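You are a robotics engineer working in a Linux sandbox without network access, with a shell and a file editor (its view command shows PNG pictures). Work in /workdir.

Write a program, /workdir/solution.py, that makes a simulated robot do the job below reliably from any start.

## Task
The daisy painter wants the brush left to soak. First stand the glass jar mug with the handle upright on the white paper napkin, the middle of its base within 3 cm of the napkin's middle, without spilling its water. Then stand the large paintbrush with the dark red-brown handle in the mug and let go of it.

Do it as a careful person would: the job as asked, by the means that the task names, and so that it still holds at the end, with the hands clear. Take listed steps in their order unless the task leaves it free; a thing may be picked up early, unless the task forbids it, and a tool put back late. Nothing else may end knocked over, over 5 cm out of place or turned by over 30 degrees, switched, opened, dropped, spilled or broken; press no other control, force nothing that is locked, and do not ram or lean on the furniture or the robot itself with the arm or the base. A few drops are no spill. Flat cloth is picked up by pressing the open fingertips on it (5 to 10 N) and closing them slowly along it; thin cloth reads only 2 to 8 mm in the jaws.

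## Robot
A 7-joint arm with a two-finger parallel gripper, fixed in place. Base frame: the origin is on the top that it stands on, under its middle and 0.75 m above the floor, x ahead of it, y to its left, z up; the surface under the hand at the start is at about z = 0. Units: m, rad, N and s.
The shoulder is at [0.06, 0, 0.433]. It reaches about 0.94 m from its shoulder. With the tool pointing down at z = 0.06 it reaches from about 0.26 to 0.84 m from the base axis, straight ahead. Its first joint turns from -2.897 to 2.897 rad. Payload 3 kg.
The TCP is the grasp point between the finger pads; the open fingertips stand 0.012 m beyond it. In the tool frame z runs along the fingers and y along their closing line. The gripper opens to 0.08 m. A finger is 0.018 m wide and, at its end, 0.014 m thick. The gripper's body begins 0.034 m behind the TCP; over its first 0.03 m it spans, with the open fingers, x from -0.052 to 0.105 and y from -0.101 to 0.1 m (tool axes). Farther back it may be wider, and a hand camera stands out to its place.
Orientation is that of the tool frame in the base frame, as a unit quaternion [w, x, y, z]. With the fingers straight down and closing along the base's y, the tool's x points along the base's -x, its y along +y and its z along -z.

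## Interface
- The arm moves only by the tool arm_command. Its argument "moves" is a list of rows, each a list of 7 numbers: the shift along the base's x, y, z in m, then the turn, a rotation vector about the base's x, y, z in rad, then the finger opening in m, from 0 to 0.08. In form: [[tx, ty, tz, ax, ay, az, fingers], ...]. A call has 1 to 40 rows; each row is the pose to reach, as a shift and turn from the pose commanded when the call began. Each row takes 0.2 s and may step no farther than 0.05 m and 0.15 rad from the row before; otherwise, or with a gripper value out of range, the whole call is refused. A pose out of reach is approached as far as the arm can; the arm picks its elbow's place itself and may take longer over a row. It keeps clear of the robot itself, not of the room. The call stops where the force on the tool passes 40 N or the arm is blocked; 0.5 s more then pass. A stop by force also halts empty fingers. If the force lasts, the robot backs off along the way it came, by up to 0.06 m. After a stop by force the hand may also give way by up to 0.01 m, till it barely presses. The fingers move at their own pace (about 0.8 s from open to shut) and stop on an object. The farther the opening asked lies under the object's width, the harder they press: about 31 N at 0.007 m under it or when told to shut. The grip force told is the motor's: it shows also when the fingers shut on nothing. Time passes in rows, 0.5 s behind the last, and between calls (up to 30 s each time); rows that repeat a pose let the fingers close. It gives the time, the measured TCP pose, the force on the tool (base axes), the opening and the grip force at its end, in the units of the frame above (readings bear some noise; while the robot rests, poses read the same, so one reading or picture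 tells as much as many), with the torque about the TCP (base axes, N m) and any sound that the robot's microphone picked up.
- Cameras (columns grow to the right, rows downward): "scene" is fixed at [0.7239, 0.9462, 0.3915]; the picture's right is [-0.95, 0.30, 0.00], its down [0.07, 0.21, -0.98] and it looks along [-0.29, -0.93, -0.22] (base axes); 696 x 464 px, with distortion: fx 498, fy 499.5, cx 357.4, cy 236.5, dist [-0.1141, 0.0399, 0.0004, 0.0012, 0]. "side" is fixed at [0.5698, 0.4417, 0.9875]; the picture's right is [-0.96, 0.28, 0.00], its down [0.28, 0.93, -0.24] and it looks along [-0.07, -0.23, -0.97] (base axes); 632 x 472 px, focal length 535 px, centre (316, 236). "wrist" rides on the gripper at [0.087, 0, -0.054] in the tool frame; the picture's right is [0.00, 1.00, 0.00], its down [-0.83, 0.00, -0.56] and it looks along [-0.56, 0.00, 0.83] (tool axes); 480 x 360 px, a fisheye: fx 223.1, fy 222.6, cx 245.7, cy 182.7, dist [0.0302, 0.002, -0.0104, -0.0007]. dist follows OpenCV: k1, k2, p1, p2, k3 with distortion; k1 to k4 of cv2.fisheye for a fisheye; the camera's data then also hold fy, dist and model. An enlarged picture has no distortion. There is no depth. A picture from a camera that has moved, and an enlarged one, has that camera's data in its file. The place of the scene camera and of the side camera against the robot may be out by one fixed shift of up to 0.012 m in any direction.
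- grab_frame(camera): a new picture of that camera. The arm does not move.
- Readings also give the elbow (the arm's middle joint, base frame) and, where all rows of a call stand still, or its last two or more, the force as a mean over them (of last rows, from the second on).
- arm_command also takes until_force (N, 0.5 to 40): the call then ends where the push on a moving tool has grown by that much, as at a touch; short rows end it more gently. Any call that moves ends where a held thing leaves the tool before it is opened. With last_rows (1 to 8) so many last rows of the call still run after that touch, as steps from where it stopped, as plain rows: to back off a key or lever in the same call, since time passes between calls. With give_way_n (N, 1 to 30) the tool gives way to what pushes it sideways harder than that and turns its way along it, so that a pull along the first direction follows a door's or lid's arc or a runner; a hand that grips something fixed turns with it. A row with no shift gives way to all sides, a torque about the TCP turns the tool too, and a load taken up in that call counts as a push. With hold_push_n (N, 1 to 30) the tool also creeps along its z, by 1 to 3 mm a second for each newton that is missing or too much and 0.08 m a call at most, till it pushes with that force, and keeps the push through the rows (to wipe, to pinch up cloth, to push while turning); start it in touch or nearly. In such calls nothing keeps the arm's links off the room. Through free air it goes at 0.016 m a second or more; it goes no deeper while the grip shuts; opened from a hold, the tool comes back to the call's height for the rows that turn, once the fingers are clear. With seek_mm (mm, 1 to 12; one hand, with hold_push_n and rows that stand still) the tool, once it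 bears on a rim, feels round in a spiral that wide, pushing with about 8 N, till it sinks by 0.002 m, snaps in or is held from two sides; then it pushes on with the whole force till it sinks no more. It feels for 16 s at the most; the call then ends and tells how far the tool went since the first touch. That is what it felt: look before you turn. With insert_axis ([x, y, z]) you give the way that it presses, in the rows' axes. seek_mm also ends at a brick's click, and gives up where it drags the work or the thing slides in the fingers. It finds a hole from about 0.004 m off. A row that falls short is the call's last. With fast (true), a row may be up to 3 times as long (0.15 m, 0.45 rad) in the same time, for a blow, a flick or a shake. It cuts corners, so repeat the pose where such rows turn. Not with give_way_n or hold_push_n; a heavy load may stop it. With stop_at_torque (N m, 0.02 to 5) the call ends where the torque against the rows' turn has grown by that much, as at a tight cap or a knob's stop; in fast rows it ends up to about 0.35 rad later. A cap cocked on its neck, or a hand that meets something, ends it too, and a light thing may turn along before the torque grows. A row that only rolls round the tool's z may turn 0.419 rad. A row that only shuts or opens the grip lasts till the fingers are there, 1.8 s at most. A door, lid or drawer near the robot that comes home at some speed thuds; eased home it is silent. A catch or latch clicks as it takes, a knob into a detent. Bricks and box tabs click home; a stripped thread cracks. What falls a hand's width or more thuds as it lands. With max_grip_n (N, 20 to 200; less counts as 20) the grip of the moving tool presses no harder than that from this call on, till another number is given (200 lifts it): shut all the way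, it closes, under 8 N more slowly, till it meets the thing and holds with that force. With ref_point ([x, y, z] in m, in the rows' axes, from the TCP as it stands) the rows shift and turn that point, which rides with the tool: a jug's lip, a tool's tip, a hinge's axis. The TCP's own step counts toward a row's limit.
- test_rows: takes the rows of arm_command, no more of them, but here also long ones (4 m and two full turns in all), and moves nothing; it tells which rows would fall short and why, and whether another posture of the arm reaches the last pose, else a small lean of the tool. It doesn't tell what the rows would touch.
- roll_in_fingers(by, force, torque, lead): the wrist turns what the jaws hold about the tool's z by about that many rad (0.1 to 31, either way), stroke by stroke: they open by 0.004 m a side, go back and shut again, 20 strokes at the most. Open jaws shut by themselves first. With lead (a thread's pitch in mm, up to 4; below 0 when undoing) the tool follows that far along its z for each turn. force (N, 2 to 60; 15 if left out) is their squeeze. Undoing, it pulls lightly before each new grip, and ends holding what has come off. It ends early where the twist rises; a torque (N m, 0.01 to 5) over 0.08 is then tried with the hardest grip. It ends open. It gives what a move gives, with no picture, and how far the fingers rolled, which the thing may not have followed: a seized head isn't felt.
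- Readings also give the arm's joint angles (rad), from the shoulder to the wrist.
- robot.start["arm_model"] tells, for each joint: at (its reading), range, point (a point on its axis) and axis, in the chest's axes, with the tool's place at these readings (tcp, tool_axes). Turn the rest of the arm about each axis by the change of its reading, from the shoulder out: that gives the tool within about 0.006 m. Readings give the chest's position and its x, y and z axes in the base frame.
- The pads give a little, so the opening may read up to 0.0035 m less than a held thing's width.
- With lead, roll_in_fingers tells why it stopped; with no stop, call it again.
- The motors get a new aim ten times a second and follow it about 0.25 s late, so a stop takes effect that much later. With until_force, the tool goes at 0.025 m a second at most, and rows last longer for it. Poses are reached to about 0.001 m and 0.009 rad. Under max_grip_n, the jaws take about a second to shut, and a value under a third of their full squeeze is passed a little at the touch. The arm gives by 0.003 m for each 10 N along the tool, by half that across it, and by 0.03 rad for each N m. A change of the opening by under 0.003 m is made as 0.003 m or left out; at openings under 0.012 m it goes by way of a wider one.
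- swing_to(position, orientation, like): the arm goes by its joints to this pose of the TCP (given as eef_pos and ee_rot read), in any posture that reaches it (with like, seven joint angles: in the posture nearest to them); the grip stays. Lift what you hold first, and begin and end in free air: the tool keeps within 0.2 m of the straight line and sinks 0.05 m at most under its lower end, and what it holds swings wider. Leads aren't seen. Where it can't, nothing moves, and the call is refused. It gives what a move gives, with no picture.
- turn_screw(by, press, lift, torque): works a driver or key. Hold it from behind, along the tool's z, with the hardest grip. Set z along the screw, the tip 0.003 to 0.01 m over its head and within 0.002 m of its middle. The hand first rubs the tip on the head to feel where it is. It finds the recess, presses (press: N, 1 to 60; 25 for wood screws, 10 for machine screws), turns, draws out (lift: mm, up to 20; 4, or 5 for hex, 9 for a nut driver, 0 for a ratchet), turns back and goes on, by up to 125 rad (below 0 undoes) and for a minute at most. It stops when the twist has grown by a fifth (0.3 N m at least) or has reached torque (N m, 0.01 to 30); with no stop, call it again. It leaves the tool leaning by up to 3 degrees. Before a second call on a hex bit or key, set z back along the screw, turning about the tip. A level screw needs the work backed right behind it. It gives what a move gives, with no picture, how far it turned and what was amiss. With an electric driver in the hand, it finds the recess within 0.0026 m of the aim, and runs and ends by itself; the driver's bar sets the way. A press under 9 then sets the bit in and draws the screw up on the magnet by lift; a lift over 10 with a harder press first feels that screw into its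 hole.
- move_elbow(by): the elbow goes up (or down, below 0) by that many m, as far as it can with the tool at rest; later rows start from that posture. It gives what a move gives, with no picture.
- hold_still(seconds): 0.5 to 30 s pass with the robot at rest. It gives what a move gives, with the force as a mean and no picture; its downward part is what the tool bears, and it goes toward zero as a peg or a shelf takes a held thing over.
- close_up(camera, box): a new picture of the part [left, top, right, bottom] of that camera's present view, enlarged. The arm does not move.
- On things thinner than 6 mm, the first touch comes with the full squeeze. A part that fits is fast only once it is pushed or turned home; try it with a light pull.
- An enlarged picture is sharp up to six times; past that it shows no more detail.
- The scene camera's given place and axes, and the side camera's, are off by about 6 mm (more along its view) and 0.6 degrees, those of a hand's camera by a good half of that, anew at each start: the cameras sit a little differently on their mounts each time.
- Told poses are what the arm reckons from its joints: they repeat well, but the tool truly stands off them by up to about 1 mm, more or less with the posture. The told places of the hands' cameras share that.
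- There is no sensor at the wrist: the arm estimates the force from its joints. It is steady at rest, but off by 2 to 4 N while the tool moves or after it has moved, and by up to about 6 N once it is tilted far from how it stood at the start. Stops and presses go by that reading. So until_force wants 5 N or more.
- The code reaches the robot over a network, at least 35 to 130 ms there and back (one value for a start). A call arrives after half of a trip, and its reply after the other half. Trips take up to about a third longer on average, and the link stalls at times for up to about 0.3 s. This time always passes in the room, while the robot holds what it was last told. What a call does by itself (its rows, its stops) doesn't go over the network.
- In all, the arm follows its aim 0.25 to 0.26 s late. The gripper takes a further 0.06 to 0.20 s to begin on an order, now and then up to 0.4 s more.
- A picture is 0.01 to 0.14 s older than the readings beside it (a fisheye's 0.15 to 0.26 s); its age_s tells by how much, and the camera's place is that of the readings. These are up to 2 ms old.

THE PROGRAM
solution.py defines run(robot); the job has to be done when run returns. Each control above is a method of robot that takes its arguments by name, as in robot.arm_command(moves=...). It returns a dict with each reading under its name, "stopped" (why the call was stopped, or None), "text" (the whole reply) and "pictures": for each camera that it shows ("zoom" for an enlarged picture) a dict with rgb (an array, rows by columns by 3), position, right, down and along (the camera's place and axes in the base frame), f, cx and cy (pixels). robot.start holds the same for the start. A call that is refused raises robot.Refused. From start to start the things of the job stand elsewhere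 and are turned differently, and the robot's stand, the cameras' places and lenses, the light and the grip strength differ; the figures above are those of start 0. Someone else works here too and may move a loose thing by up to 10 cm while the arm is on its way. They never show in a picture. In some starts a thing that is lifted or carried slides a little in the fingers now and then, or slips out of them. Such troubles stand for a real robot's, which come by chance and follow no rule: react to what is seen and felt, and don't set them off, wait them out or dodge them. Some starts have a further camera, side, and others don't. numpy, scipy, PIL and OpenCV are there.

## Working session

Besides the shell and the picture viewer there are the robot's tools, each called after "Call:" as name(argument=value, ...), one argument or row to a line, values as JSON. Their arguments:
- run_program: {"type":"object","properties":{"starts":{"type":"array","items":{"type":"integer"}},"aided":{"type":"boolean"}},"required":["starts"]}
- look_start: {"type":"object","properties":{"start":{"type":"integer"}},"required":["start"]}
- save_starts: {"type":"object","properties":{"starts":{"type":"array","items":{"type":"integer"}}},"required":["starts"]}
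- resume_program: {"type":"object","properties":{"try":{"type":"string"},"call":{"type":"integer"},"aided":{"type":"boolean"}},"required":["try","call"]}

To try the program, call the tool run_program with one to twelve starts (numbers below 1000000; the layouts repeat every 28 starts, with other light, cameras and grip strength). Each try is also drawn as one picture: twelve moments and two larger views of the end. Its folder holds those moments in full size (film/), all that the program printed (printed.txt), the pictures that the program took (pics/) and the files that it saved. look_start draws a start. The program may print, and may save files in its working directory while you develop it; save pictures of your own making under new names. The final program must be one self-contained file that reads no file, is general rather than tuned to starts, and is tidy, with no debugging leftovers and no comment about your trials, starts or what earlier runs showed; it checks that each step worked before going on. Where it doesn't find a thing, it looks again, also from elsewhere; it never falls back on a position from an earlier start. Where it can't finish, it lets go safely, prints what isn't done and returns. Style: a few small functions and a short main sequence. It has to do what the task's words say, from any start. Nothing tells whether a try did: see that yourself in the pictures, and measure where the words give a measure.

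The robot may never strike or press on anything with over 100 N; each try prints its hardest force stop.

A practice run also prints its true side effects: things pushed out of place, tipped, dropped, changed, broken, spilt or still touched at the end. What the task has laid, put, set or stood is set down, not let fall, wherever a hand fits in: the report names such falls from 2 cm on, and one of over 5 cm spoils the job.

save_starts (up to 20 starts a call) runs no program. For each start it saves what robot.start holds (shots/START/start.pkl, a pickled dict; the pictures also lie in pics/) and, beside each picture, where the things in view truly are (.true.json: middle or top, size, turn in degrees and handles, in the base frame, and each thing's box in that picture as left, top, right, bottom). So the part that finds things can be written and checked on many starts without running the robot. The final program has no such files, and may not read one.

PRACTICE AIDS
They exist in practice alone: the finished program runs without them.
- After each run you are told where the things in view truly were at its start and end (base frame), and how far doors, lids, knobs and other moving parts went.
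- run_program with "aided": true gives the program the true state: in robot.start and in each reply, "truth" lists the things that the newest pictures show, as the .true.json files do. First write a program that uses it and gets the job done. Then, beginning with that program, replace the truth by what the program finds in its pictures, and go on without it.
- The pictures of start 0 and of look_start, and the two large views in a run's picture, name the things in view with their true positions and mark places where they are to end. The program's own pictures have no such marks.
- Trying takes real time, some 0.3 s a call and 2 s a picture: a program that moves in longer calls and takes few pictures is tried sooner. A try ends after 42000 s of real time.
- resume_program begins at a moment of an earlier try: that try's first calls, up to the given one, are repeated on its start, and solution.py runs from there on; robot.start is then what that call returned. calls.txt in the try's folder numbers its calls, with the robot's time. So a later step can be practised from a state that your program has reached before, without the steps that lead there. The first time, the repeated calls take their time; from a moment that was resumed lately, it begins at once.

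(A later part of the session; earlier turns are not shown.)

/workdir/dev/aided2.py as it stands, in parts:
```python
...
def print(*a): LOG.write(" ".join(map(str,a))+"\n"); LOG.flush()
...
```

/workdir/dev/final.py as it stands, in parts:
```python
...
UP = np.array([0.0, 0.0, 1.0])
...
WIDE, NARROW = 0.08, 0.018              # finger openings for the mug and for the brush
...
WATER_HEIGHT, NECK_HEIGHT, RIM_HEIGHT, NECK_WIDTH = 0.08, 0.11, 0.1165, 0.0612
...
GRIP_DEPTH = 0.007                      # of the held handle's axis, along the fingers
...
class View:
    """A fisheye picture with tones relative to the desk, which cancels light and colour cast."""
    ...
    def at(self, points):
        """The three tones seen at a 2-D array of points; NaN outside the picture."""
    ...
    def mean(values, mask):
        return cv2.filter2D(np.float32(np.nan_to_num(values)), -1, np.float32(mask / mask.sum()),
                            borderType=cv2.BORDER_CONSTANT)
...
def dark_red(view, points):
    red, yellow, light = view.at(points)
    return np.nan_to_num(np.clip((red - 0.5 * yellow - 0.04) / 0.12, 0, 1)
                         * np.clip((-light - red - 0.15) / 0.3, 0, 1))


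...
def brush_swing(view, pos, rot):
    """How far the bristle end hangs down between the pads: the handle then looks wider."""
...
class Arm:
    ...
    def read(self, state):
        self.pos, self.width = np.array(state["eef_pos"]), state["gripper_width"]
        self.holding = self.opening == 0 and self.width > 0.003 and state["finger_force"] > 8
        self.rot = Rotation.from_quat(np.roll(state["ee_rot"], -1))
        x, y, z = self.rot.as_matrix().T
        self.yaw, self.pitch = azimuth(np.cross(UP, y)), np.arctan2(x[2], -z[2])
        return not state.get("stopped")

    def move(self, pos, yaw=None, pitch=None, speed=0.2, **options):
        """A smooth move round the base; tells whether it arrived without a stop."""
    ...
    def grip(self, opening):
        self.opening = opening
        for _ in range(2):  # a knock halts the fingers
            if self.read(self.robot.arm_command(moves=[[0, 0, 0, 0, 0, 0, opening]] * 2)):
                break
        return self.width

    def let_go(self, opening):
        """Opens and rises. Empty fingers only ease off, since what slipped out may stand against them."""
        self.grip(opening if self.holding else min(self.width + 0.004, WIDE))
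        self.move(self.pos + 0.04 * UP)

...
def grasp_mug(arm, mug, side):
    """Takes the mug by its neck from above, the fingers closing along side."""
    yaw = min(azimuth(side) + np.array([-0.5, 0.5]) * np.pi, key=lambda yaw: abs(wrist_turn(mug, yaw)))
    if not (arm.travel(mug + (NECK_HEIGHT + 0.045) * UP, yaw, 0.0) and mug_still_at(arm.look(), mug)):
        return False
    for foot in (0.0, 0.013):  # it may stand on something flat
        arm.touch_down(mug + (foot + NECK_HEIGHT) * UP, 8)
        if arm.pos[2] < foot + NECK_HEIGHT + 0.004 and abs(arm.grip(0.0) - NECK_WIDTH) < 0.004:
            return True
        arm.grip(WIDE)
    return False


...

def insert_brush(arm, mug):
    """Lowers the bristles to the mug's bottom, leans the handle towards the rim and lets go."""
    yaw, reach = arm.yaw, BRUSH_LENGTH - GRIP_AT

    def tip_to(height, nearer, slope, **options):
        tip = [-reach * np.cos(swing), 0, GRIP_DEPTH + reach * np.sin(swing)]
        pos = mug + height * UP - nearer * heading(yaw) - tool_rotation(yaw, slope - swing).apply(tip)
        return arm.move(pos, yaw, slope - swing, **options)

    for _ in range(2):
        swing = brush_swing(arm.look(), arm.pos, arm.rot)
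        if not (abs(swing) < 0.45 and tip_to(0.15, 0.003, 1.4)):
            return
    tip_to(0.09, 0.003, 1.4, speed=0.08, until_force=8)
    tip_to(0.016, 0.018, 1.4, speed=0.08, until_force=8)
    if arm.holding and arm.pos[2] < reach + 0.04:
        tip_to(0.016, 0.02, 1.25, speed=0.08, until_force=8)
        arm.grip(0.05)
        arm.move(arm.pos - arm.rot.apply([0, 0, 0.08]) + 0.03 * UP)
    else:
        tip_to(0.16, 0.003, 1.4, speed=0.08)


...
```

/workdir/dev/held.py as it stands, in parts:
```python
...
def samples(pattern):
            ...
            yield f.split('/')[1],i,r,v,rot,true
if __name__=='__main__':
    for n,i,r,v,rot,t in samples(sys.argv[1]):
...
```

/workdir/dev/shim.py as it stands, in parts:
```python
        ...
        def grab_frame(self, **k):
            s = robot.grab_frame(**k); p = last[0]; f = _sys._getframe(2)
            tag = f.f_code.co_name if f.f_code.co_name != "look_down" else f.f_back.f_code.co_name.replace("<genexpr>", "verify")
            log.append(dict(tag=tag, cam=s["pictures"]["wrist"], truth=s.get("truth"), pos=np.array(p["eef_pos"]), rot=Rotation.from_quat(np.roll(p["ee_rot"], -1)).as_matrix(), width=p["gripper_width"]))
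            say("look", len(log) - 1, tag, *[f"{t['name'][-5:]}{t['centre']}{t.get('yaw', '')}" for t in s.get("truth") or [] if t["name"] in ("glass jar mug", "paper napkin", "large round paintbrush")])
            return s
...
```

```bash
cd /workdir; python3 - <<'E'
s=open('dev/final.py').read()
s=s.replace('''    def let_go(self, opening):
        """Opens and rises.''','''    def grip_gently(self, width):
        """Steps onto a rigid thing of about that width before gripping; a snap would jolt the arm."""
        openings = np.arange(self.width - 0.0035, width - 0.008, -0.0035)
        self.robot.arm_command(moves=[[0, 0, 0, 0, 0, 0, float(opening)] for opening in openings])
        return self.grip(0.0)

    def let_go(self, opening):
        """Opens and rises.''')
s=s.replace("abs(arm.grip(0.0) - NECK_WIDTH) < 0.004","abs(arm.grip_gently(NECK_WIDTH) - NECK_WIDTH) < 0.004")
open('dev/final.py','w').write(s)
E
cat > dev/probe.py <<'E'

def run(robot):
    s = robot.start
    arm = Arm.__new__(Arm); arm.robot, arm.opening = robot, WIDE; arm.read(s)
    orig = robot.arm_command; worst = []
    class P:
        def arm_command(self, **k):
            r = orig(**k)
            if r["stopped"]: print("STOP", r["stopped"][:90])
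            worst.append(np.linalg.norm(r.get("mean force", r["contact_force"])))
            self.r = r
            return r
    arm.robot = P()
    home = arm.pos.copy(); y = arm.rot.apply([0, 1, 0]); x = arm.rot.apply([1, 0, 0])
    rng = np.random.default_rng(1)
    for i in range(16):
        d = [0, 0, 0] if i < 3 else [rng.uniform(-.004, .004), rng.uniform(-.003, .003), rng.uniform(-.002, .003)]
        if i: arm.move(home + d[0] * x + d[1] * y + d[2] * UP, speed=0.05)
        t = arm.robot.r["time_s"] if i else s["time_s"]; worst.clear()
        w = arm.grip_gently(NECK_WIDTH)
        print(i, np.round(d, 4), "w", w, "ff", arm.robot.r["finger_force"], "dt %.1f" % (arm.robot.r["time_s"] - t), np.round(worst, 1))
        home = home + d[1] * y
        arm.grip(WIDE)
E
cat dev/final.py dev/probe.py > solution.py
```

```text
(no output)
```

Call:
resume_program(
  try="023_start96",
  call=18,
)

```text
start 96: the program ran to its end; ended at 131 s after 63 calls; force stops 0; side effects: none; picture: runs/027_start96/film.png
truly, at the start (base frame, m): glass jar mug middle [0.509, 0.043, 0.059], turned 0.0 degrees; paper napkin middle [0.337, 0.405, 0.003], its own corners [[0.295, 0.357, 0.0], [0.296, 0.357, 0.001], [0.3, 0.36, 0.015], [0.295, 0.365, 0.012]], 24% lying open; large round paintbrush middle [0.496, 0.186, 0.005], turned 178.0 degrees; window handle middle [0.244, 0.749, 0.677], turned to 0.0 degrees (shut 0.0, open 90.0); desk fan plug middle [0.18, 0.708, 0.13], turned 0.0 degrees; phone middle [0.185, 0.405, 0.005], turned 2.0 degrees
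truly, at the end (base frame, m): glass jar mug middle [0.509, 0.04, 0.059], turned -1.0 degrees; paper napkin middle [0.337, 0.405, 0.003], its own corners [[0.295, 0.357, 0.0], [0.296, 0.357, 0.001], [0.3, 0.36, 0.015], [0.295, 0.365, 0.012]], 24% lying open; large round paintbrush middle [0.496, 0.186, 0.005], turned 178.0 degrees; raw sienna paint pan middle [0.492, 0.244, 0.007], turned 89.0 degrees; raw umber paint pan middle [0.515, 0.244, 0.007], turned 90.0 degrees; burnt sienna paint pan middle [0.472, 0.244, 0.007], turned 89.0 degrees; burnt umber paint pan middle [0.535, 0.244, 0.007], turned 91.0 degrees; red ochre paint pan middle [0.451, 0.244, 0.007], turned 90.0 degrees; sepia paint pan middle [0.555, 0.244, 0.007], turned 91.0 degrees; pan tray middle [0.472, 0.252, 0.007], turned 90.0 degrees; pan tray middle [0.535, 0.252, 0.007], turned 90.0 degrees; warm black paint pan middle [0.578, 0.244, 0.007], turned 91.0 degrees; deep green paint pan middle [0.492, 0.26, 0.007], turned 90.0 degrees; sap green paint pan middle [0.515, 0.26, 0.007], turned 90.0 degrees; viridian paint pan middle [0.472, 0.26, 0.007], turned 90.0 degrees; pine green paint pan middle [0.535, 0.26, 0.007], turned 89.0 degrees
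truly, parts that move: window handle turns from 0 (shut) to 90 (open) degrees: 0 at the start, 0 to 0 on the way, 0 at the end
0 [0 0 0] w 0.0616 ff 35.7 dt 3.4 [4.7 4.9]
1 [0 0 0] w 0.0616 ff 34.7 dt 3.0 [3.3 3.8]
2 [0 0 0] w 0.0616 ff 36.0 dt 3.1 [2.1 2.7]
3 [ 0.0001  0.0027 -0.0013] w 0.0619 ff 33.1 dt 3.3 [2.5 4.9]
4 [ 0.0036 -0.0011  0.0001] w 0.0616 ff 35.6 dt 3.6 [1.5 1.5]
5 [ 0.0026 -0.0005  0.0007] w 0.0616 ff 35.5 dt 3.6 [2.7 2.8]
6 [-0.0038  0.0015  0.0007] w 0.0616 ff 35.6 dt 3.3 [2.6 3.9]
7 [-0.0014  0.0017 -0.0005] w 0.0616 ff 35.6 dt 3.8 [4.1 5.9]
8 [-0.0004 -0.0022  0.    ] w 0.0619 ff 33.1 dt 3.1 [2.8 5.1]
9 [-0.0024 -0.0014  0.0018] w 0.0616 ff 36.3 dt 3.6 [2.8 2.2]
10 [-0.0018 -0.0001  0.0029] w 0.0616 ff 36.1 dt 3.6 [2.4 1.6]
11 [0.0037 0.0013 0.0007] w 0.0616 ff 36.5 dt 3.5 [2.4 2.1]
12 [-0.0018 -0.002   0.0028] w 0.0616 ff 35.6 dt 3.2 [1.9 2.5]
13 [ 0.0001 -0.0023  0.0011] w 0.0619 ff 36.3 dt 3.2 [3.9 5.1]
14 [0.0022 0.0007 0.0026] w 0.0616 ff 36.4 dt 4.0 [2.7 1.1]
15 [-0.0037  0.0002  0.0003] w 0.0613 ff 36.4 dt 3.4 [3.5 4.5]
```

```bash
cd /workdir; cat dev/final.py dev/shim.py > solution.py; cat dev/sum.py; cat dev/sh2.py
```

```text
import sys,re,glob
for d in sorted(glob.glob(f'runs/{sys.argv[1]}_*')):
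    t=open(d+'/trace.txt').read().splitlines()
    ev=[]
    for l in t:
        m=re.match(r'\s+(grasp_mug|grasp_brush|carry_brush|stands_on_paper|handle_in_mug|brush_swing|mug_slide|mug_still_at) -> (.*)',l)
        if m:
            k,v=m.groups()
            if k=='mug_slide':
                if float(v)>0.002: ev.append('slide'+v)
            elif k=='mug_still_at':
                if v=='False': ev.append('MOVED')
            else: ev.append({'grasp_mug':'gm','grasp_brush':'gb','carry_brush':'cb','stands_on_paper':'paper','handle_in_mug':'in','brush_swing':'sw'}[k]+':'+v[:5].replace('True','T').replace('False','F'))
        if 'hover -> None' in l: ev.append('hoverNone')
        m=re.match(r'\s+([\d.]+) mv n\d+ (\[.*?\]) F \[.*?\] w \S+ ff \S+ (\S.*)',l)
        if m and m.group(3).strip(): ev.append(f'<{m.group(1)} {m.group(2)} {m.group(3)[:50]}>')
    print(d[5:],repr(open(d+'/printed.txt').read()),' '.join(ev))
import sys,pickle,cv2,numpy as np,glob
cols=int(sys.argv[1]); ims=[]; cache={}
for key in sys.argv[2:]:
    run,_,idx=key.partition(':')
    run=glob.glob(f'runs/{run}')[0]
    L=cache.setdefault(run,pickle.load(open(run+'/log.pkl','rb')))
    for i in idx.split(','):
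        r=L[int(i)]; im=r['cam']['rgb'][:,:,::-1].copy()
        cv2.putText(im,f"{run[5:]} {i} {r['tag']}",(5,15),0,0.5,(0,255,255),1); ims.append(im)
while len(ims)%cols: ims.append(ims[0]*0)
cv2.imwrite('dev/m.png',np.vstack([np.hstack(ims[i:i+cols]) for i in range(0,len(ims),cols)]))
```

Call:
run_program(
  starts=[86,97,71],
  aided=true,
)

```text
start 86: the program ran to its end; ended at 146 s after 88 calls; force stops 0; side effects: none; picture: runs/028_start86/film.png
truly, at the start (base frame, m): glass jar mug middle [0.397, 0.067, 0.059], turned 0.0 degrees; paper napkin middle [0.437, 0.405, 0.003], its own corners [[0.395, 0.357, 0.0], [0.396, 0.357, 0.001], [0.4, 0.36, 0.015], [0.395, 0.365, 0.012]], 24% lying open; large round paintbrush middle [0.596, 0.186, 0.005], turned 178.0 degrees; red ochre paint pan middle [0.551, 0.244, 0.007], turned 90.0 degrees; daisy painting middle [0.395, 0.27, 0.011], its own corners [[0.294, 0.194, 0.011], [0.5, 0.2, 0.011], [0.495, 0.346, 0.011], [0.29, 0.339, 0.011]], 100% lying open; sketchbook middle [0.397, 0.27, 0.007], turned 2.0 degrees; burnt sienna paint pan middle [0.572, 0.244, 0.007], turned 89.0 degrees; emerald paint pan middle [0.551, 0.26, 0.007], turned 90.0 degrees; long sponge strip middle [0.53, 0.27, 0.007]; raw sienna paint pan middle [0.592, 0.244, 0.007], turned 89.0 degrees; pan tray middle [0.572, 0.252, 0.007], turned 90.0 degrees
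truly, at the end (base frame, m): glass jar mug middle [0.452, 0.407, 0.063], turned 1.0 degrees; paper napkin middle [0.439, 0.401, 0.003], its own corners [[0.397, 0.353, 0.0], [0.398, 0.355, 0.003], [0.402, 0.356, 0.016], [0.399, 0.361, 0.014]], 24% lying open; large round paintbrush middle [0.452, 0.404, 0.111], turned 176.0 degrees; phone middle [0.285, 0.405, 0.005], turned 2.0 degrees; daisy painting middle [0.395, 0.27, 0.011], its own corners [[0.294, 0.194, 0.011], [0.5, 0.2, 0.011], [0.495, 0.346, 0.011], [0.29, 0.339, 0.011]], 100% lying open; sketchbook middle [0.397, 0.27, 0.007], turned 2.0 degrees; desk fan plug middle [0.28, 0.708, 0.13], turned 0.0 degrees; pencil middle [0.14, 0.25, 0.004], turned 82.0 degrees; short sponge piece middle [0.53, 0.313, 0.007]; long sponge strip middle [0.53, 0.27, 0.007]; white paint pan middle [0.551, 0.323, 0.007], turned 0.0 degrees; desk fan vanes middle [-0.068, 0.533, 0.265], turned to 0.0 degrees (shut 0.0, open 180.0); scarlet paint pan middle [0.551, 0.302, 0.007], turned 0.0 degrees; masking tape middle [0.14, 0.57, 0.013], turned 0.0 degrees; deep violet paint pan middle [0.551, 0.282, 0.007], turned 1.0 degrees; eraser middle [0.091, 0.225, 0.006], turned 71.0 degrees
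truly, parts that move: desk fan vanes turns from 0 (shut) to 180 (open) degrees: 0 at the start, 0 to 0 on the way, 0 at the end

start 97: the program ran to its end; ended at 194 s after 116 calls; force stops 0; side effects: none; picture: runs/028_start97/film.png
truly, at the start (base frame, m): glass jar mug middle [0.289, 0.313, 0.059], turned -135.0 degrees; paper napkin middle [0.613, 0.112, 0.003], its own corners [[0.61, 0.175, 0.0], [0.609, 0.175, 0.001], [0.609, 0.17, 0.015], [0.615, 0.17, 0.012]], 24% lying open; large round paintbrush middle [0.347, 0.155, 0.005], turned 43.0 degrees; lid middle [0.594, -0.141, 0.063], turned -150.0 degrees; gamboge paint pan middle [0.41, 0.025, 0.007], turned -135.0 degrees; deep yellow paint pan middle [0.422, 0.036, 0.007], turned -135.0 degrees; yellow orange paint pan middle [0.395, 0.01, 0.007], turned -135.0 degrees; mid yellow paint pan middle [0.437, 0.051, 0.007], turned -135.0 degrees; lid middle [0.561, -0.191, 0.063], turned -138.0 degrees; orange paint pan middle [0.384, -0.002, 0.007], turned -135.0 degrees; lemon yellow paint pan middle [0.448, 0.063, 0.007], turned -135.0 degrees; madder paint pan middle [0.396, 0.039, 0.007], turned -135.0 degrees; carmine paint pan middle [0.407, 0.051, 0.007], turned -135.0 degrees; maroon paint pan middle [0.381, 0.024, 0.007], turned -134.0 degrees; crimson paint pan middle [0.422, 0.066, 0.007], turned -135.0 degrees; paint box lid middle [0.478, -0.032, 0.002], turned to 180.0 degrees (shut 0.0, open 180.0)
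truly, at the end (base frame, m): glass jar mug middle [0.601, 0.101, 0.062], turned -136.0 degrees; paper napkin middle [0.612, 0.112, 0.003], its own corners [[0.611, 0.175, 0.0], [0.611, 0.174, 0.001], [0.608, 0.17, 0.015], [0.614, 0.169, 0.013]], 24% lying open; large round paintbrush middle [0.625, 0.104, 0.111], turned 145.0 degrees; long sponge strip middle [0.453, 0.141, 0.007]; short sponge piece middle [0.483, 0.111, 0.007]; deep violet paint pan middle [0.446, 0.118, 0.007], turned -134.0 degrees; scarlet paint pan middle [0.461, 0.104, 0.007], turned -135.0 degrees; emerald paint pan middle [0.431, 0.133, 0.007], turned -45.0 degrees; red ochre paint pan middle [0.419, 0.145, 0.007], turned -45.0 degrees; white paint pan middle [0.475, 0.089, 0.007], turned -135.0 degrees; violet paint pan middle [0.435, 0.107, 0.007], turned -135.0 degrees; bright red paint pan middle [0.449, 0.092, 0.007], turned -135.0 degrees; viridian paint pan middle [0.416, 0.119, 0.007], turned -45.0 degrees; pan tray middle [0.455, 0.098, 0.007], turned -135.0 degrees; flesh tint paint pan middle [0.463, 0.078, 0.007], turned -134.0 degrees; burnt sienna paint pan middle [0.405, 0.13, 0.007], turned -46.0 degrees
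truly, parts that move: paint box lid turns from 0 (shut) to 180 (open) degrees: 180 at the start, 180 to 180 on the way, 180 at the end

start 71: the program ran to its end; ended at 261 s after 159 calls; force stops 0; side effects: none; picture: runs/028_start71/film.png
truly, at the start (base frame, m): glass jar mug middle [0.548, 0.055, 0.059], turned 0.0 degrees; paper napkin middle [0.387, 0.405, 0.003], its own corners [[0.345, 0.357, 0.0], [0.346, 0.357, 0.001], [0.35, 0.36, 0.015], [0.345, 0.365, 0.012]], 24% lying open; large round paintbrush middle [0.546, 0.186, 0.005], turned 178.0 degrees; red ochre paint pan middle [0.501, 0.244, 0.007], turned 90.0 degrees; long sponge strip middle [0.48, 0.27, 0.007]; emerald paint pan middle [0.501, 0.26, 0.007], turned 90.0 degrees; burnt sienna paint pan middle [0.522, 0.244, 0.007], turned 89.0 degrees; daisy painting middle [0.345, 0.27, 0.011], its own corners [[0.244, 0.194, 0.011], [0.45, 0.2, 0.011], [0.445, 0.346, 0.011], [0.24, 0.339, 0.011]], 100% lying open; pan tray middle [0.522, 0.252, 0.007], turned 90.0 degrees; sketchbook middle [0.347, 0.27, 0.007], turned 2.0 degrees; viridian paint pan middle [0.522, 0.26, 0.007], turned 90.0 degrees; raw sienna paint pan middle [0.542, 0.244, 0.007], turned 89.0 degrees; deep violet paint pan middle [0.501, 0.282, 0.007], turned 1.0 degrees; deep green paint pan middle [0.542, 0.26, 0.007], turned 90.0 degrees; violet paint pan middle [0.517, 0.282, 0.007], turned 0.0 degrees; raw umber paint pan middle [0.565, 0.244, 0.007], turned 90.0 degrees
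truly, at the end (base frame, m): glass jar mug middle [0.404, 0.405, 0.062], turned -3.0 degrees; paper napkin middle [0.388, 0.404, 0.003], its own corners [[0.345, 0.358, 0.0], [0.346, 0.36, 0.001], [0.35, 0.36, 0.017], [0.347, 0.365, 0.015]], 24% lying open; large round paintbrush middle [0.404, 0.405, 0.111], turned -178.0 degrees; phone middle [0.235, 0.405, 0.005], turned 2.0 degrees; daisy painting middle [0.345, 0.27, 0.011], its own corners [[0.244, 0.194, 0.011], [0.45, 0.2, 0.011], [0.445, 0.346, 0.011], [0.24, 0.339, 0.011]], 100% lying open; sketchbook middle [0.347, 0.27, 0.007], turned 2.0 degrees; desk fan plug middle [0.23, 0.708, 0.13], turned 0.0 degrees; pencil middle [0.09, 0.25, 0.004], turned 82.0 degrees; short sponge piece middle [0.481, 0.315, 0.007]; long sponge strip middle [0.482, 0.271, 0.007]; white paint pan middle [0.502, 0.324, 0.007], turned 0.0 degrees; scarlet paint pan middle [0.502, 0.304, 0.007], turned 0.0 degrees; deep violet paint pan middle [0.503, 0.283, 0.007], turned 1.0 degrees; pan tray middle [0.511, 0.304, 0.007], turned 1.0 degrees; flesh tint paint pan middle [0.519, 0.324, 0.007], turned 1.0 degrees; emerald paint pan middle [0.503, 0.262, 0.007], turned 90.0 degrees
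truly, parts that move: desk fan vanes turns from 0 (shut) to 180 (open) degrees: 0 at the start, 0 to 0 on the way, 0 at the end; desk fan speed dial turns from 0 (shut) to 120 (open) degrees: 0 at the start, 0 to 0 on the way, 0 at the end
```

```bash
cd /workdir; ls runs | tail -5; python3 dev/sum.py 028; python3 dev/held.py '028_*'; diff <(cat dev/final.py dev/shim.py) solution.py && echo same-as-shim; grep -n grip_gently dev/final.py
```

```text
026_start97
027_start96
028_start71
028_start86
028_start97
028_start71 '' gm:T <37.6 [0.5336, 0.0531, 0.1321] stopped in row 5: the held thing left the tool; th> gm:T <85.0 [0.3884, 0.4077, 0.1151] stopped in row 10: the force on the tool changed b> <86.3 [0.3879, 0.4077, 0.1148] stopped in row 3: the force on the tool changed by> paper:T gb:T <150.3 [0.5866, 0.1577, 0.0996] stopped in row 3: the held thing left the tool; th> cb:F in:F in:F <173.7 [0.6568, 0.1835, 0.0274] stopped in row 5: the force on the tool changed by> <176.6 [0.6569, 0.1814, 0.0273] stopped in row 6: the force on the tool changed by> <179.3 [0.657, 0.1804, 0.0275] stopped in row 5: the force on the tool changed by> <182.1 [0.6568, 0.1795, 0.0269] stopped in row 5: the force on the tool changed by> <202.2 [0.6568, 0.1834, 0.0273] stopped in row 6: the force on the tool changed by> gb:T cb:T sw:0.277 sw:0.288 in:T
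028_start86 '' gm:T <55.2 [0.4385, 0.4065, 0.1148] stopped in row 10: the force on the tool changed b> <56.6 [0.4381, 0.4068, 0.1147] stopped in row 4: the force on the tool changed by> paper:T gb:T cb:T sw:0.041 sw:0.021 in:T
028_start97 '' gm:T <34.1 [0.3004, 0.3234, 0.1331] stopped in row 5: the held thing left the tool; th> gm:T <80.0 [0.6142, 0.1117, 0.1146] stopped in row 11: the force on the tool changed b> <81.3 [0.6134, 0.1118, 0.1145] stopped in row 4: the force on the tool changed by> paper:T hoverNone gb:F gb:T cb:T sw:-0.02 sw:0.000 in:T
028_start71 36 carry_br w 0.0083 meas 0.27 swing 0.78 depth -0.0213 along 0.0553 tipz 0.100
028_start71 37 insert_b w 0.0083 meas 0.27 swing 0.78 depth -0.0213 along 0.0553 tipz 0.100
028_start71 38 insert_b w 0.0083 meas 0.29 swing 0.40 depth 0.0016 along 0.0681 tipz 0.063
028_start86 21 carry_br w 0.0083 meas 0.04 swing -0.01 depth 0.0072 along 0.0707 tipz 0.006
028_start86 22 insert_b w 0.0083 meas 0.04 swing -0.01 depth 0.0072 along 0.0707 tipz 0.006
028_start86 23 insert_b w 0.0083 meas 0.02 swing 0.00 depth 0.0072 along 0.0705 tipz 0.008
028_start97 29 carry_br w 0.0082 meas -0.05 swing 0.01 depth 0.0081 along 0.0704 tipz 0.010
028_start97 30 insert_b w 0.0082 meas -0.05 swing 0.01 depth 0.0081 along 0.0704 tipz 0.010
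028_start97 31 insert_b w 0.0078 meas 0.00 swing -0.01 depth 0.0088 along 0.0702 tipz 0.007
same-as-shim
353:    def grip_gently(self, width):
426:        if arm.pos[2] < foot + NECK_HEIGHT + 0.004 and abs(arm.grip_gently(NECK_WIDTH) - NECK_WIDTH) < 0.004:
```

```bash
cd /workdir; ls runs/023_start86/pics | grep png | tr '\n' ' '; python3 - <<'E'
import glob,cv2,numpy as np,json
fs=sorted(glob.glob('runs/023_start86/pics/*wrist.png'))
print(len(fs))
for f in fs:
    j=json.load(open(f[:-4]+'.json')); print(f[-14:-10],np.round(j['position'],3),end=' | ')
E
```

```text
000_scene.png 000_side.png 000_wrist.png 004_wrist.png 006_wrist.png 010_wrist.png 013_wrist.png 017_wrist.png 021_wrist.png 025_wrist.png 026_wrist.png 034_wrist.png 036_wrist.png 040_wrist.png 044_wrist.png 045_wrist.png 047_wrist.png 050_wrist.png 052_wrist.png 055_wrist.png 057_wrist.png 058_wrist.png 061_wrist.png 072_wrist.png 075_wrist.png 079_wrist.png 084_wrist.png 096_wrist.png 101_wrist.png 108_wrist.png 110_wrist.png 113_wrist.png 118_wrist.png 127_wrist.png 129_wrist.png 132_wrist.png 135_wrist.png 139_wrist.png 149_wrist.png 151_wrist.png 154_wrist.png 156_wrist.png 161_wrist.png 170_wrist.png 172_wrist.png 175_wrist.png 178_wrist.png 182_wrist.png 191_wrist.png 193_wrist.png 196_wrist.png 199_wrist.png 203_wrist.png 213_wrist.png 214_wrist.png 216_wrist.png 226_wrist.png 55
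/000 [ 0.352 -0.023  0.387] | /004 [ 0.48 -0.    0.52] | /006 [0.397 0.271 0.52 ] | /010 [0.439 0.406 0.37 ] | /013 [0.396 0.271 0.52 ] | /017 [0.382 0.063 0.37 ] | /021 [0.296 0.082 0.207] | /025 [0.296 0.082 0.163] | /026 [0.296 0.082 0.163] | /034 [0.441 0.407 0.37 ] | /036 [0.381 0.066 0.37 ] | /040 [0.297 0.082 0.208] | /044 [0.297 0.081 0.162] | /045 [0.297 0.081 0.162] | /047 [0.297 0.081 0.185] | /050 [0.306 0.136 0.185] | /052 [0.316 0.189 0.185] | /055 [0.325 0.244 0.185] | /057 [0.336 0.298 0.184] | /058 [0.336 0.298 0.184] | /061 [0.344 0.358 0.189] | /072 [0.44  0.403 0.37 ] | /075 [0.396 0.271 0.519] | /079 [0.628 0.187 0.37 ] | /084 [0.779 0.177 0.094] | /096 [0.626 0.182 0.37 ] | /101 [0.723 0.153 0.094] | /108 [0.439 0.4   0.37 ] | /110 [0.626 0.156 0.37 ] | /113 [0.553 0.096 0.37 ] | /118 [0.649 0.095 0.094] | /127 [0.351 0.32  0.419] | /129 [0.395 0.36  0.42 ] | /132 [0.44  0.401 0.371] | /135 [0.55  0.094 0.37 ] | /139 [0.656 0.091 0.095] | /149 [0.352 0.32  0.419] | /151 [0.396 0.36  0.42 ] | /154 [0.439 0.401 0.371] | /156 [0.559 0.089 0.371] | /161 [0.694 0.096 0.095] | /170 [0.351 0.321 0.42 ] | /172 [0.396 0.36  0.42 ] | /175 [0.439 0.401 0.37 ] | /178 [0.594 0.101 0.371] | /182 [0.703 0.095 0.095] | /191 [0.352 0.321 0.42 ] | /193 [0.396 0.36  0.42 ] | /196 [0.44  0.401 0.37 ] | /199 [0.605 0.094 0.37 ] | /203 [0.704 0.084 0.094] | /213 [0.477 0.329 0.452] | /214 [0.477 0.329 0.452] | /216 [0.418 0.402 0.397] | /226 [0.351 0.32  0.42 ] | 
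```

```bash
cd /workdir; python3 - <<'E'
import cv2,numpy as np
ks=[79,84,96,101,113,118,135,139,161,182,203,214]
ims=[]
for k in ks:
    im=cv2.imread(f'runs/023_start86/pics/{k:03d}_wrist.png'); cv2.putText(im,str(k),(5,20),0,0.7,(0,255,255),2); ims.append(im)
cv2.imwrite('dev/m.png',np.vstack([np.hstack(ims[i:i+4]) for i in range(0,12,4)]))
E
```

```text
(no output)
```

View /workdir/dev/m.png

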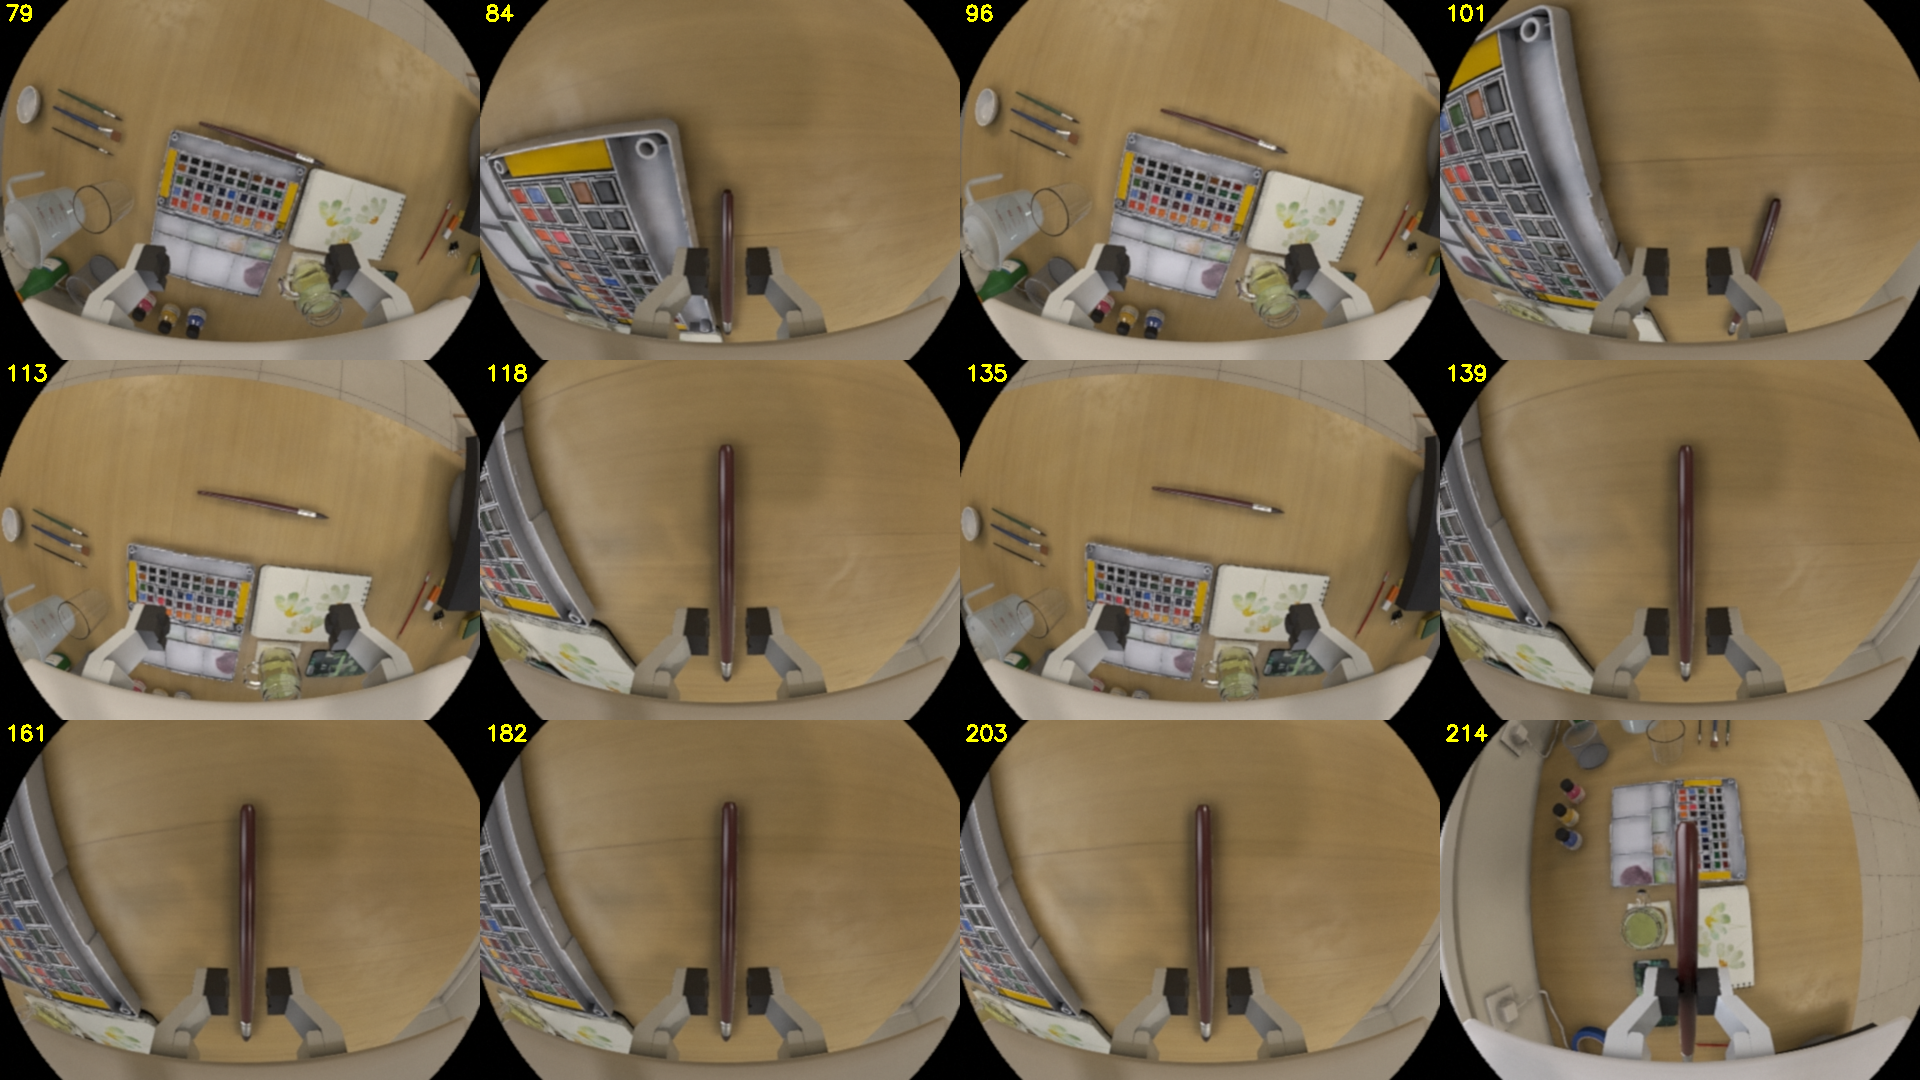

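```bash
cd /workdir; cat > dev/probe.py <<'E'

import pickle
def run(robot):
    s = robot.start
    arm = Arm.__new__(Arm); arm.robot, arm.opening = robot, 0.0; arm.read(s)
    print("start", s["time_s"], s["eef_pos"], "w", s["gripper_width"], "ff", s["finger_force"], s["contact_force"])
    log = []
    def look():
        g = robot.grab_frame(camera="wrist")
        b = [t for t in g["truth"] if "large round" in t["name"]]
        if b: print("   brush", b[0]["centre"], b[0].get("tilt"), "in tool", arm.rot.inv().apply(np.array(b[0]["centre"]) - arm.pos).round(4))
        log.append(g["pictures"]["wrist"]["rgb"])
    look()
    for i in range(10):
        r = robot.arm_command(moves=[[0, 0, 0.006, 0, 0, 0, 0.0], [0, 0, 0.012, 0, 0, 0, 0.0]]); arm.read(r)
        print(r["time_s"], r["eef_pos"], "w", r["gripper_width"], "ff", r["finger_force"], (r["stopped"] or "")[:60])
        look()
        if not arm.holding: break
E
cat dev/final.py dev/probe.py > solution.py; sed -n 112,124p runs/023_start86/calls.txt
```

```text
112 185.8 s arm_command
113 187.2 s arm_command
114 187.3 s grab_frame
115 188.5 s arm_command
116 190.9 s arm_command
117 192.2 s arm_command
118 194.2 s arm_command
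119 195.4 s arm_command
120 197.6 s arm_command
121 201.9 s arm_command
122 202.0 s grab_frame
123 203.4 s arm_command
124 203.5 s grab_frame
```

Call:
resume_program(
  try="023_start86",
  call=117,
  aided=true,
)

```text
start 86: the program ran to its end; ended at 199 s after 13 calls; force stops 0; side effects: none; picture: runs/029_start86/film.png
truly, at the start (base frame, m): glass jar mug middle [0.397, 0.067, 0.059], turned 0.0 degrees; paper napkin middle [0.437, 0.405, 0.003], its own corners [[0.395, 0.357, 0.0], [0.396, 0.357, 0.001], [0.4, 0.36, 0.015], [0.395, 0.365, 0.012]], 24% lying open; large round paintbrush middle [0.596, 0.186, 0.005], turned 178.0 degrees; red ochre paint pan middle [0.551, 0.244, 0.007], turned 90.0 degrees; daisy painting middle [0.395, 0.27, 0.011], its own corners [[0.294, 0.194, 0.011], [0.5, 0.2, 0.011], [0.495, 0.346, 0.011], [0.29, 0.339, 0.011]], 100% lying open; sketchbook middle [0.397, 0.27, 0.007], turned 2.0 degrees; burnt sienna paint pan middle [0.572, 0.244, 0.007], turned 89.0 degrees; emerald paint pan middle [0.551, 0.26, 0.007], turned 90.0 degrees; long sponge strip middle [0.53, 0.27, 0.007]; raw sienna paint pan middle [0.592, 0.244, 0.007], turned 89.0 degrees; pan tray middle [0.572, 0.252, 0.007], turned 90.0 degrees
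truly, at the end (base frame, m): glass jar mug middle [0.455, 0.404, 0.062], turned 1.0 degrees; paper napkin middle [0.438, 0.404, 0.003], its own corners [[0.395, 0.358, 0.0], [0.396, 0.359, 0.001], [0.401, 0.359, 0.015], [0.397, 0.364, 0.014]], 24% lying open; large round paintbrush middle [0.533, 0.089, 0.005], turned -178.0 degrees; burnt sienna paint pan middle [0.572, 0.244, 0.007], turned 89.0 degrees; red ochre paint pan middle [0.551, 0.244, 0.007], turned 90.0 degrees; raw sienna paint pan middle [0.592, 0.244, 0.007], turned 89.0 degrees; raw umber paint pan middle [0.615, 0.244, 0.007], turned 90.0 degrees; pan tray middle [0.572, 0.252, 0.007], turned 90.0 degrees; burnt umber paint pan middle [0.635, 0.244, 0.007], turned 91.0 degrees; viridian paint pan middle [0.572, 0.26, 0.007], turned 90.0 degrees; emerald paint pan middle [0.551, 0.26, 0.007], turned 90.0 degrees; deep green paint pan middle [0.592, 0.26, 0.007], turned 90.0 degrees; pan tray middle [0.635, 0.252, 0.007], turned 90.0 degrees; sap green paint pan middle [0.615, 0.26, 0.007], turned 90.0 degrees; sepia paint pan middle [0.655, 0.244, 0.007], turned 91.0 degrees; pine green paint pan middle [0.635, 0.26, 0.007], turned 89.0 degrees
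truly, parts that move: desk fan vanes turns from 0 (shut) to 180 (open) degrees: 0 at the start, 0 to 0 on the way, 0 at the end
start 192.2 [0.5708, 0.0928, 0.0128] w 0.0083 ff 27.9 [0.1, 1.2, 0.3]
   brush [0.527, 0.093, 0.005] 71 in tool [-0.0438 -0.0004  0.0077]
193.3 [0.5707, 0.0926, 0.0252] w 0.0083 ff 28.0 
   brush [0.527, 0.093, 0.017] 71 in tool [-0.0437 -0.0006  0.0081]
194.3 [0.5707, 0.0928, 0.0366] w 0.0083 ff 28.4 
   brush [0.526, 0.093, 0.029] 71 in tool [-0.0447 -0.0004  0.0075]
195.3 [0.5702, 0.0922, 0.0486] w 0.0083 ff 28.3 
   brush [0.526, 0.093, 0.041] 71 in tool [-0.0442 -0.001   0.0075]
196.3 [0.5704, 0.0929, 0.061] w 0.0083 ff 27.9 
   brush [0.526, 0.093, 0.053] 71 in tool [-0.0444 -0.0003  0.0079]
197.3 [0.5704, 0.0923, 0.0725] w 0.0083 ff 28.3 
   brush [0.526, 0.093, 0.065] 71 in tool [-0.0444 -0.0009  0.0074]
198.7 [0.5708, 0.0918, 0.0845] w 0.0 ff 22.0 stopped in row 2: the held thing left the tool; the commande
   brush [0.533, 0.089, 0.005] 90 in tool [-0.038   0.0026  0.0794]
```

```bash
cd /workdir; cp dev/final.py solution.py; cat > dev/strips.py <<'E'
import sys,pickle,cv2,numpy as np
sys.path.insert(0,'dev')
from held import *
S=[]
for n,i,r,v,rot,t in list(samples('01[4-8]_*'))+list(samples('028_*')):
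    if r['tag'] not in('insert_brush',): continue
    S.append((n+':%d'%i,r['cam'],v.position,r['pos'],rot,r['width']))
d=pickle.load(open('runs/026_start97/view.pkl','rb')); rot=R.from_matrix(d['rot'])
S.append(('026_97',d['cam'],np.array(d['cam']['position']),d['pos'],rot,0.0071))
pickle.dump(S,open('dev/heldset.pkl','wb'))
ims=[]
for n,cam,p,pos,rot,w in S:
    im=cam['rgb'][20:360,205:285,::-1].copy(); cv2.putText(im,n[1:3]+'_'+n.split('start')[-1],(0,10),0,0.35,(0,255,255),1); ims.append(im)
print(len(ims))
while len(ims)%22: ims.append(ims[0]*0)
cv2.imwrite('dev/m.png',np.vstack([np.hstack(ims[i:i+22]) for i in range(0,len(ims),22)]))
E
python3 dev/strips.py
```

```text
41
```

View /workdir/dev/m.png

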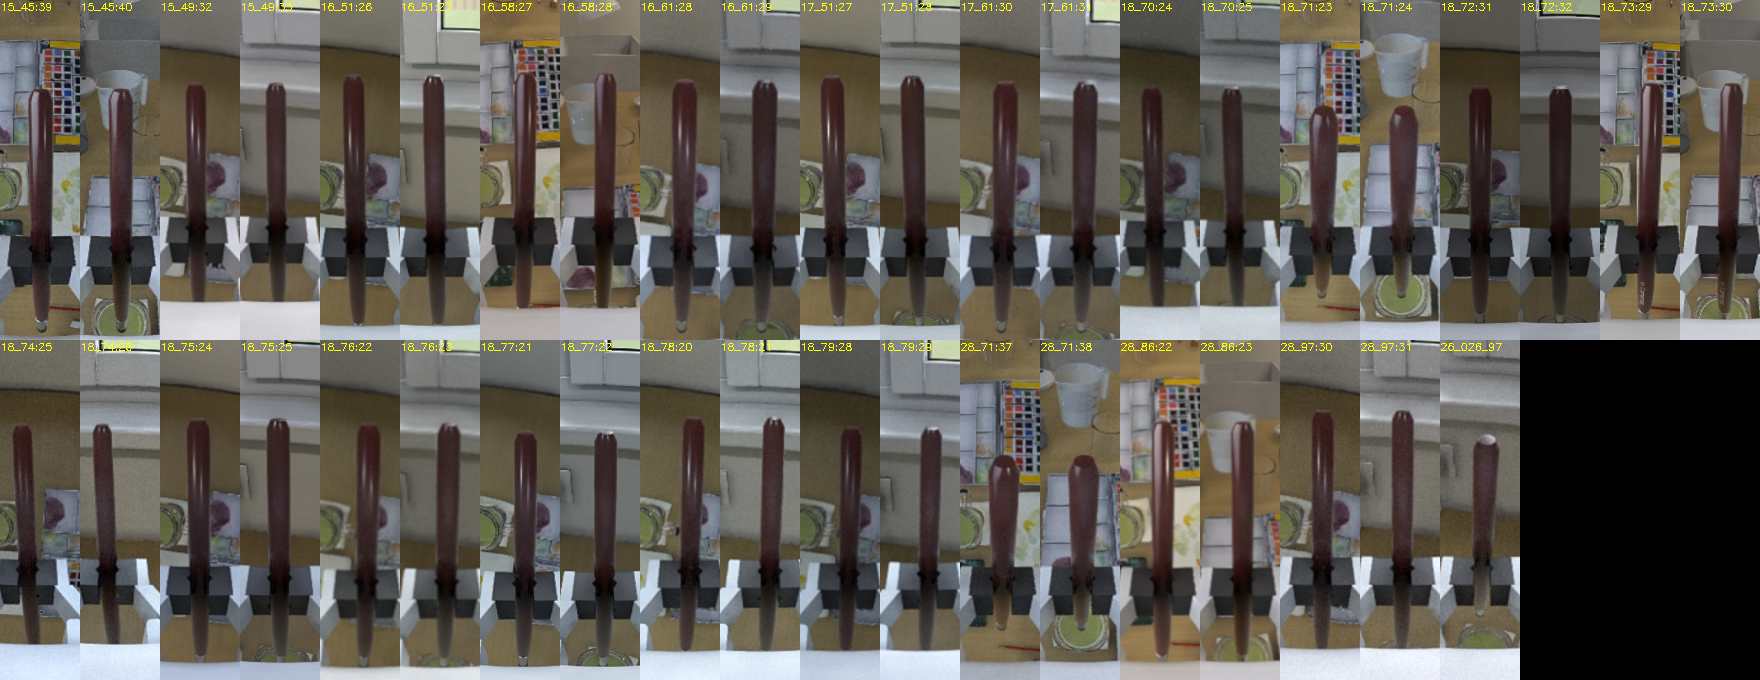

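```bash
cd /workdir; cat > dev/endfit.py <<'E'
import sys,pickle,cv2,numpy as np
sys.path.insert(0,'dev')
from final import *
S=pickle.load(open('dev/heldset.pkl','rb'))
def strip(view,pos,rot,along,aside):
    a,b=np.meshgrid(along,aside)
    red,yellow,light=view.at(pos+np.dstack([a,b,0*a+GRIP_DEPTH])@rot.as_matrix().T)
    return red-0.5*yellow-0.25*light
def end_x(view,pos,rot):
    along=np.arange(0.04,0.085,0.0002)
    p=np.median(strip(view,pos,rot,along,np.linspace(-0.003,0.003,13)),axis=0)
    n=12
    c=np.convolve(p,np.r_[-np.ones(n),np.ones(n)]/n,'valid')
    return along[c.argmax()+n], c.max(), p
def end_x2(view,pos,rot):
    along=np.arange(0.04,0.085,0.0002)
    a,b=np.meshgrid(along,np.linspace(-0.003,0.003,13))
    p=dark_red(view,pos+np.dstack([a,b,0*a+GRIP_DEPTH])@rot.as_matrix().T).mean(axis=0)
    return along[np.cumsum(p-0.5*p[:50].mean()).argmax()], p
def end_x3(view,pos,rot):
    along=np.arange(0.04,0.085,0.0002)
    p=np.median(strip(view,pos,rot,along,np.linspace(-0.003,0.003,13)),axis=0)
    return along[np.cumsum(p-(p[:50].mean()+p[-50:].mean())/2).argmax()]
if __name__=='__main__':
  import matplotlib; matplotlib.use('Agg'); import matplotlib.pyplot as plt
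  fig,ax=plt.subplots(7,6,figsize=(18,12))
  for k,(n,cam,p,pos,rot,w) in enumerate(S):
    v=View(cam); v.position=p
    e,c,prof=end_x(v,pos,rot); e2,p2=end_x2(v,pos,rot)
    print(n,w,'end %.4f (%.2f) %.4f %.4f  wid %.2f'%(e,c,e2,end_x3(v,pos,rot),brush_swing(v,pos,rot)))
    a=ax.flat[k]; a.plot(np.arange(0.04,0.085,0.0002),prof); a.plot(np.arange(0.04,0.085,0.0002),p2); a.set_title(n,fontsize=8)
  plt.tight_layout(); plt.savefig('dev/m.png',dpi=90)
E
python3 dev/endfit.py
```

```text
Traceback (most recent call last):
  File "/workdir/dev/endfit.py", line 25, in <module>
    import matplotlib; matplotlib.use('Agg'); import matplotlib.pyplot as plt
    ^^^^^^^^^^^^^^^^^
ModuleNotFoundError: No module named 'matplotlib'
```

```bash
cd /workdir; sed -i '/matplotlib/d;/plt\./d;/ax\.flat/d' dev/endfit.py; python3 dev/endfit.py
```

```text
015_start45:39 0.0081 end 0.0716 (0.30) 0.0724 0.0712  wid 0.05
015_start45:40 0.0081 end 0.0716 (0.29) 0.0696 0.0698  wid 0.04
015_start49:32 0.0082 end 0.0716 (0.65) 0.0712 0.0718  wid -0.05
015_start49:33 0.0082 end 0.0708 (0.37) 0.0696 0.0706  wid 0.00
016_start51:26 0.0081 end 0.0718 (0.56) 0.0718 0.0722  wid -0.12
016_start51:27 0.0081 end 0.0706 (0.39) 0.0712 0.0712  wid -0.05
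016_start58:27 0.0084 end 0.0784 (0.48) 0.0716 0.0762  wid -0.02
016_start58:28 0.0084 end 0.0694 (0.31) 0.0698 0.0692  wid -0.02
016_start61:28 0.0085 end 0.0718 (0.60) 0.0716 0.0720  wid -0.09
016_start61:29 0.0085 end 0.0704 (0.45) 0.0704 0.0702  wid 0.00
017_start51:27 0.0084 end 0.0724 (0.59) 0.0720 0.0724  wid -0.04
017_start51:28 0.0084 end 0.0716 (0.42) 0.0714 0.0714  wid 0.04
017_start61:30 0.0085 end 0.0714 (0.63) 0.0710 0.0716  wid -0.09
017_start61:31 0.0085 end 0.0702 (0.43) 0.0700 0.0702  wid 0.00
018_start70:24 0.0083 end 0.0714 (0.63) 0.0710 0.0716  wid -0.03
018_start70:25 0.0083 end 0.0710 (0.45) 0.0704 0.0708  wid -0.03
018_start71:23 0.0083 end 0.0644 (0.58) 0.0642 0.0642  wid 0.23
018_start71:24 0.0083 end 0.0644 (0.67) 0.0642 0.0642  wid 0.23
018_start72:31 0.0083 end 0.0710 (0.73) 0.0706 0.0712  wid -0.07
018_start72:32 0.0081 end 0.0696 (0.57) 0.0694 0.0694  wid 0.00
018_start73:29 0.0081 end 0.0722 (0.30) 0.0720 0.0708  wid 0.04
018_start73:30 0.0081 end 0.0702 (0.32) 0.0700 0.0698  wid 0.04
018_start74:25 0.0083 end 0.0724 (0.58) 0.0718 0.0724  wid -0.02
018_start74:26 0.0083 end 0.0718 (0.44) 0.0712 0.0714  wid -0.05
018_start75:24 0.0079 end 0.0714 (0.62) 0.0712 0.0716  wid -0.02
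018_start75:25 0.0079 end 0.0706 (0.44) 0.0696 0.0704  wid 0.02
018_start76:22 0.008 end 0.0718 (0.61) 0.0714 0.0720  wid -0.09
018_start76:23 0.008 end 0.0702 (0.48) 0.0696 0.0700  wid 0.00
018_start77:21 0.0082 end 0.0712 (0.65) 0.0708 0.0714  wid -0.05
018_start77:22 0.0082 end 0.0706 (0.50) 0.0704 0.0704  wid 0.02
018_start78:20 0.0083 end 0.0716 (0.63) 0.0712 0.0718  wid -0.08
018_start78:21 0.0083 end 0.0702 (0.45) 0.0698 0.0702  wid -0.02
018_start79:28 0.008 end 0.0714 (0.64) 0.0712 0.0716  wid -0.11
018_start79:29 0.008 end 0.0700 (0.52) 0.0698 0.0698  wid 0.00
028_start71:37 0.0083 end 0.0616 (0.66) 0.0616 0.0614  wid 0.27
028_start71:38 0.0083 end 0.0606 (0.71) 0.0606 0.0606  wid 0.29
028_start86:22 0.0083 end 0.0820 (0.33) 0.0728 0.0712  wid 0.04
028_start86:23 0.0083 end 0.0722 (0.24) 0.0700 0.0696  wid 0.02
028_start97:30 0.0082 end 0.0712 (0.64) 0.0710 0.0712  wid -0.05
028_start97:31 0.0078 end 0.0710 (0.37) 0.0704 0.0708  wid 0.00
026_97 0.0071 end 0.0646 (0.42) 0.0644 0.0644  wid 0.00
```

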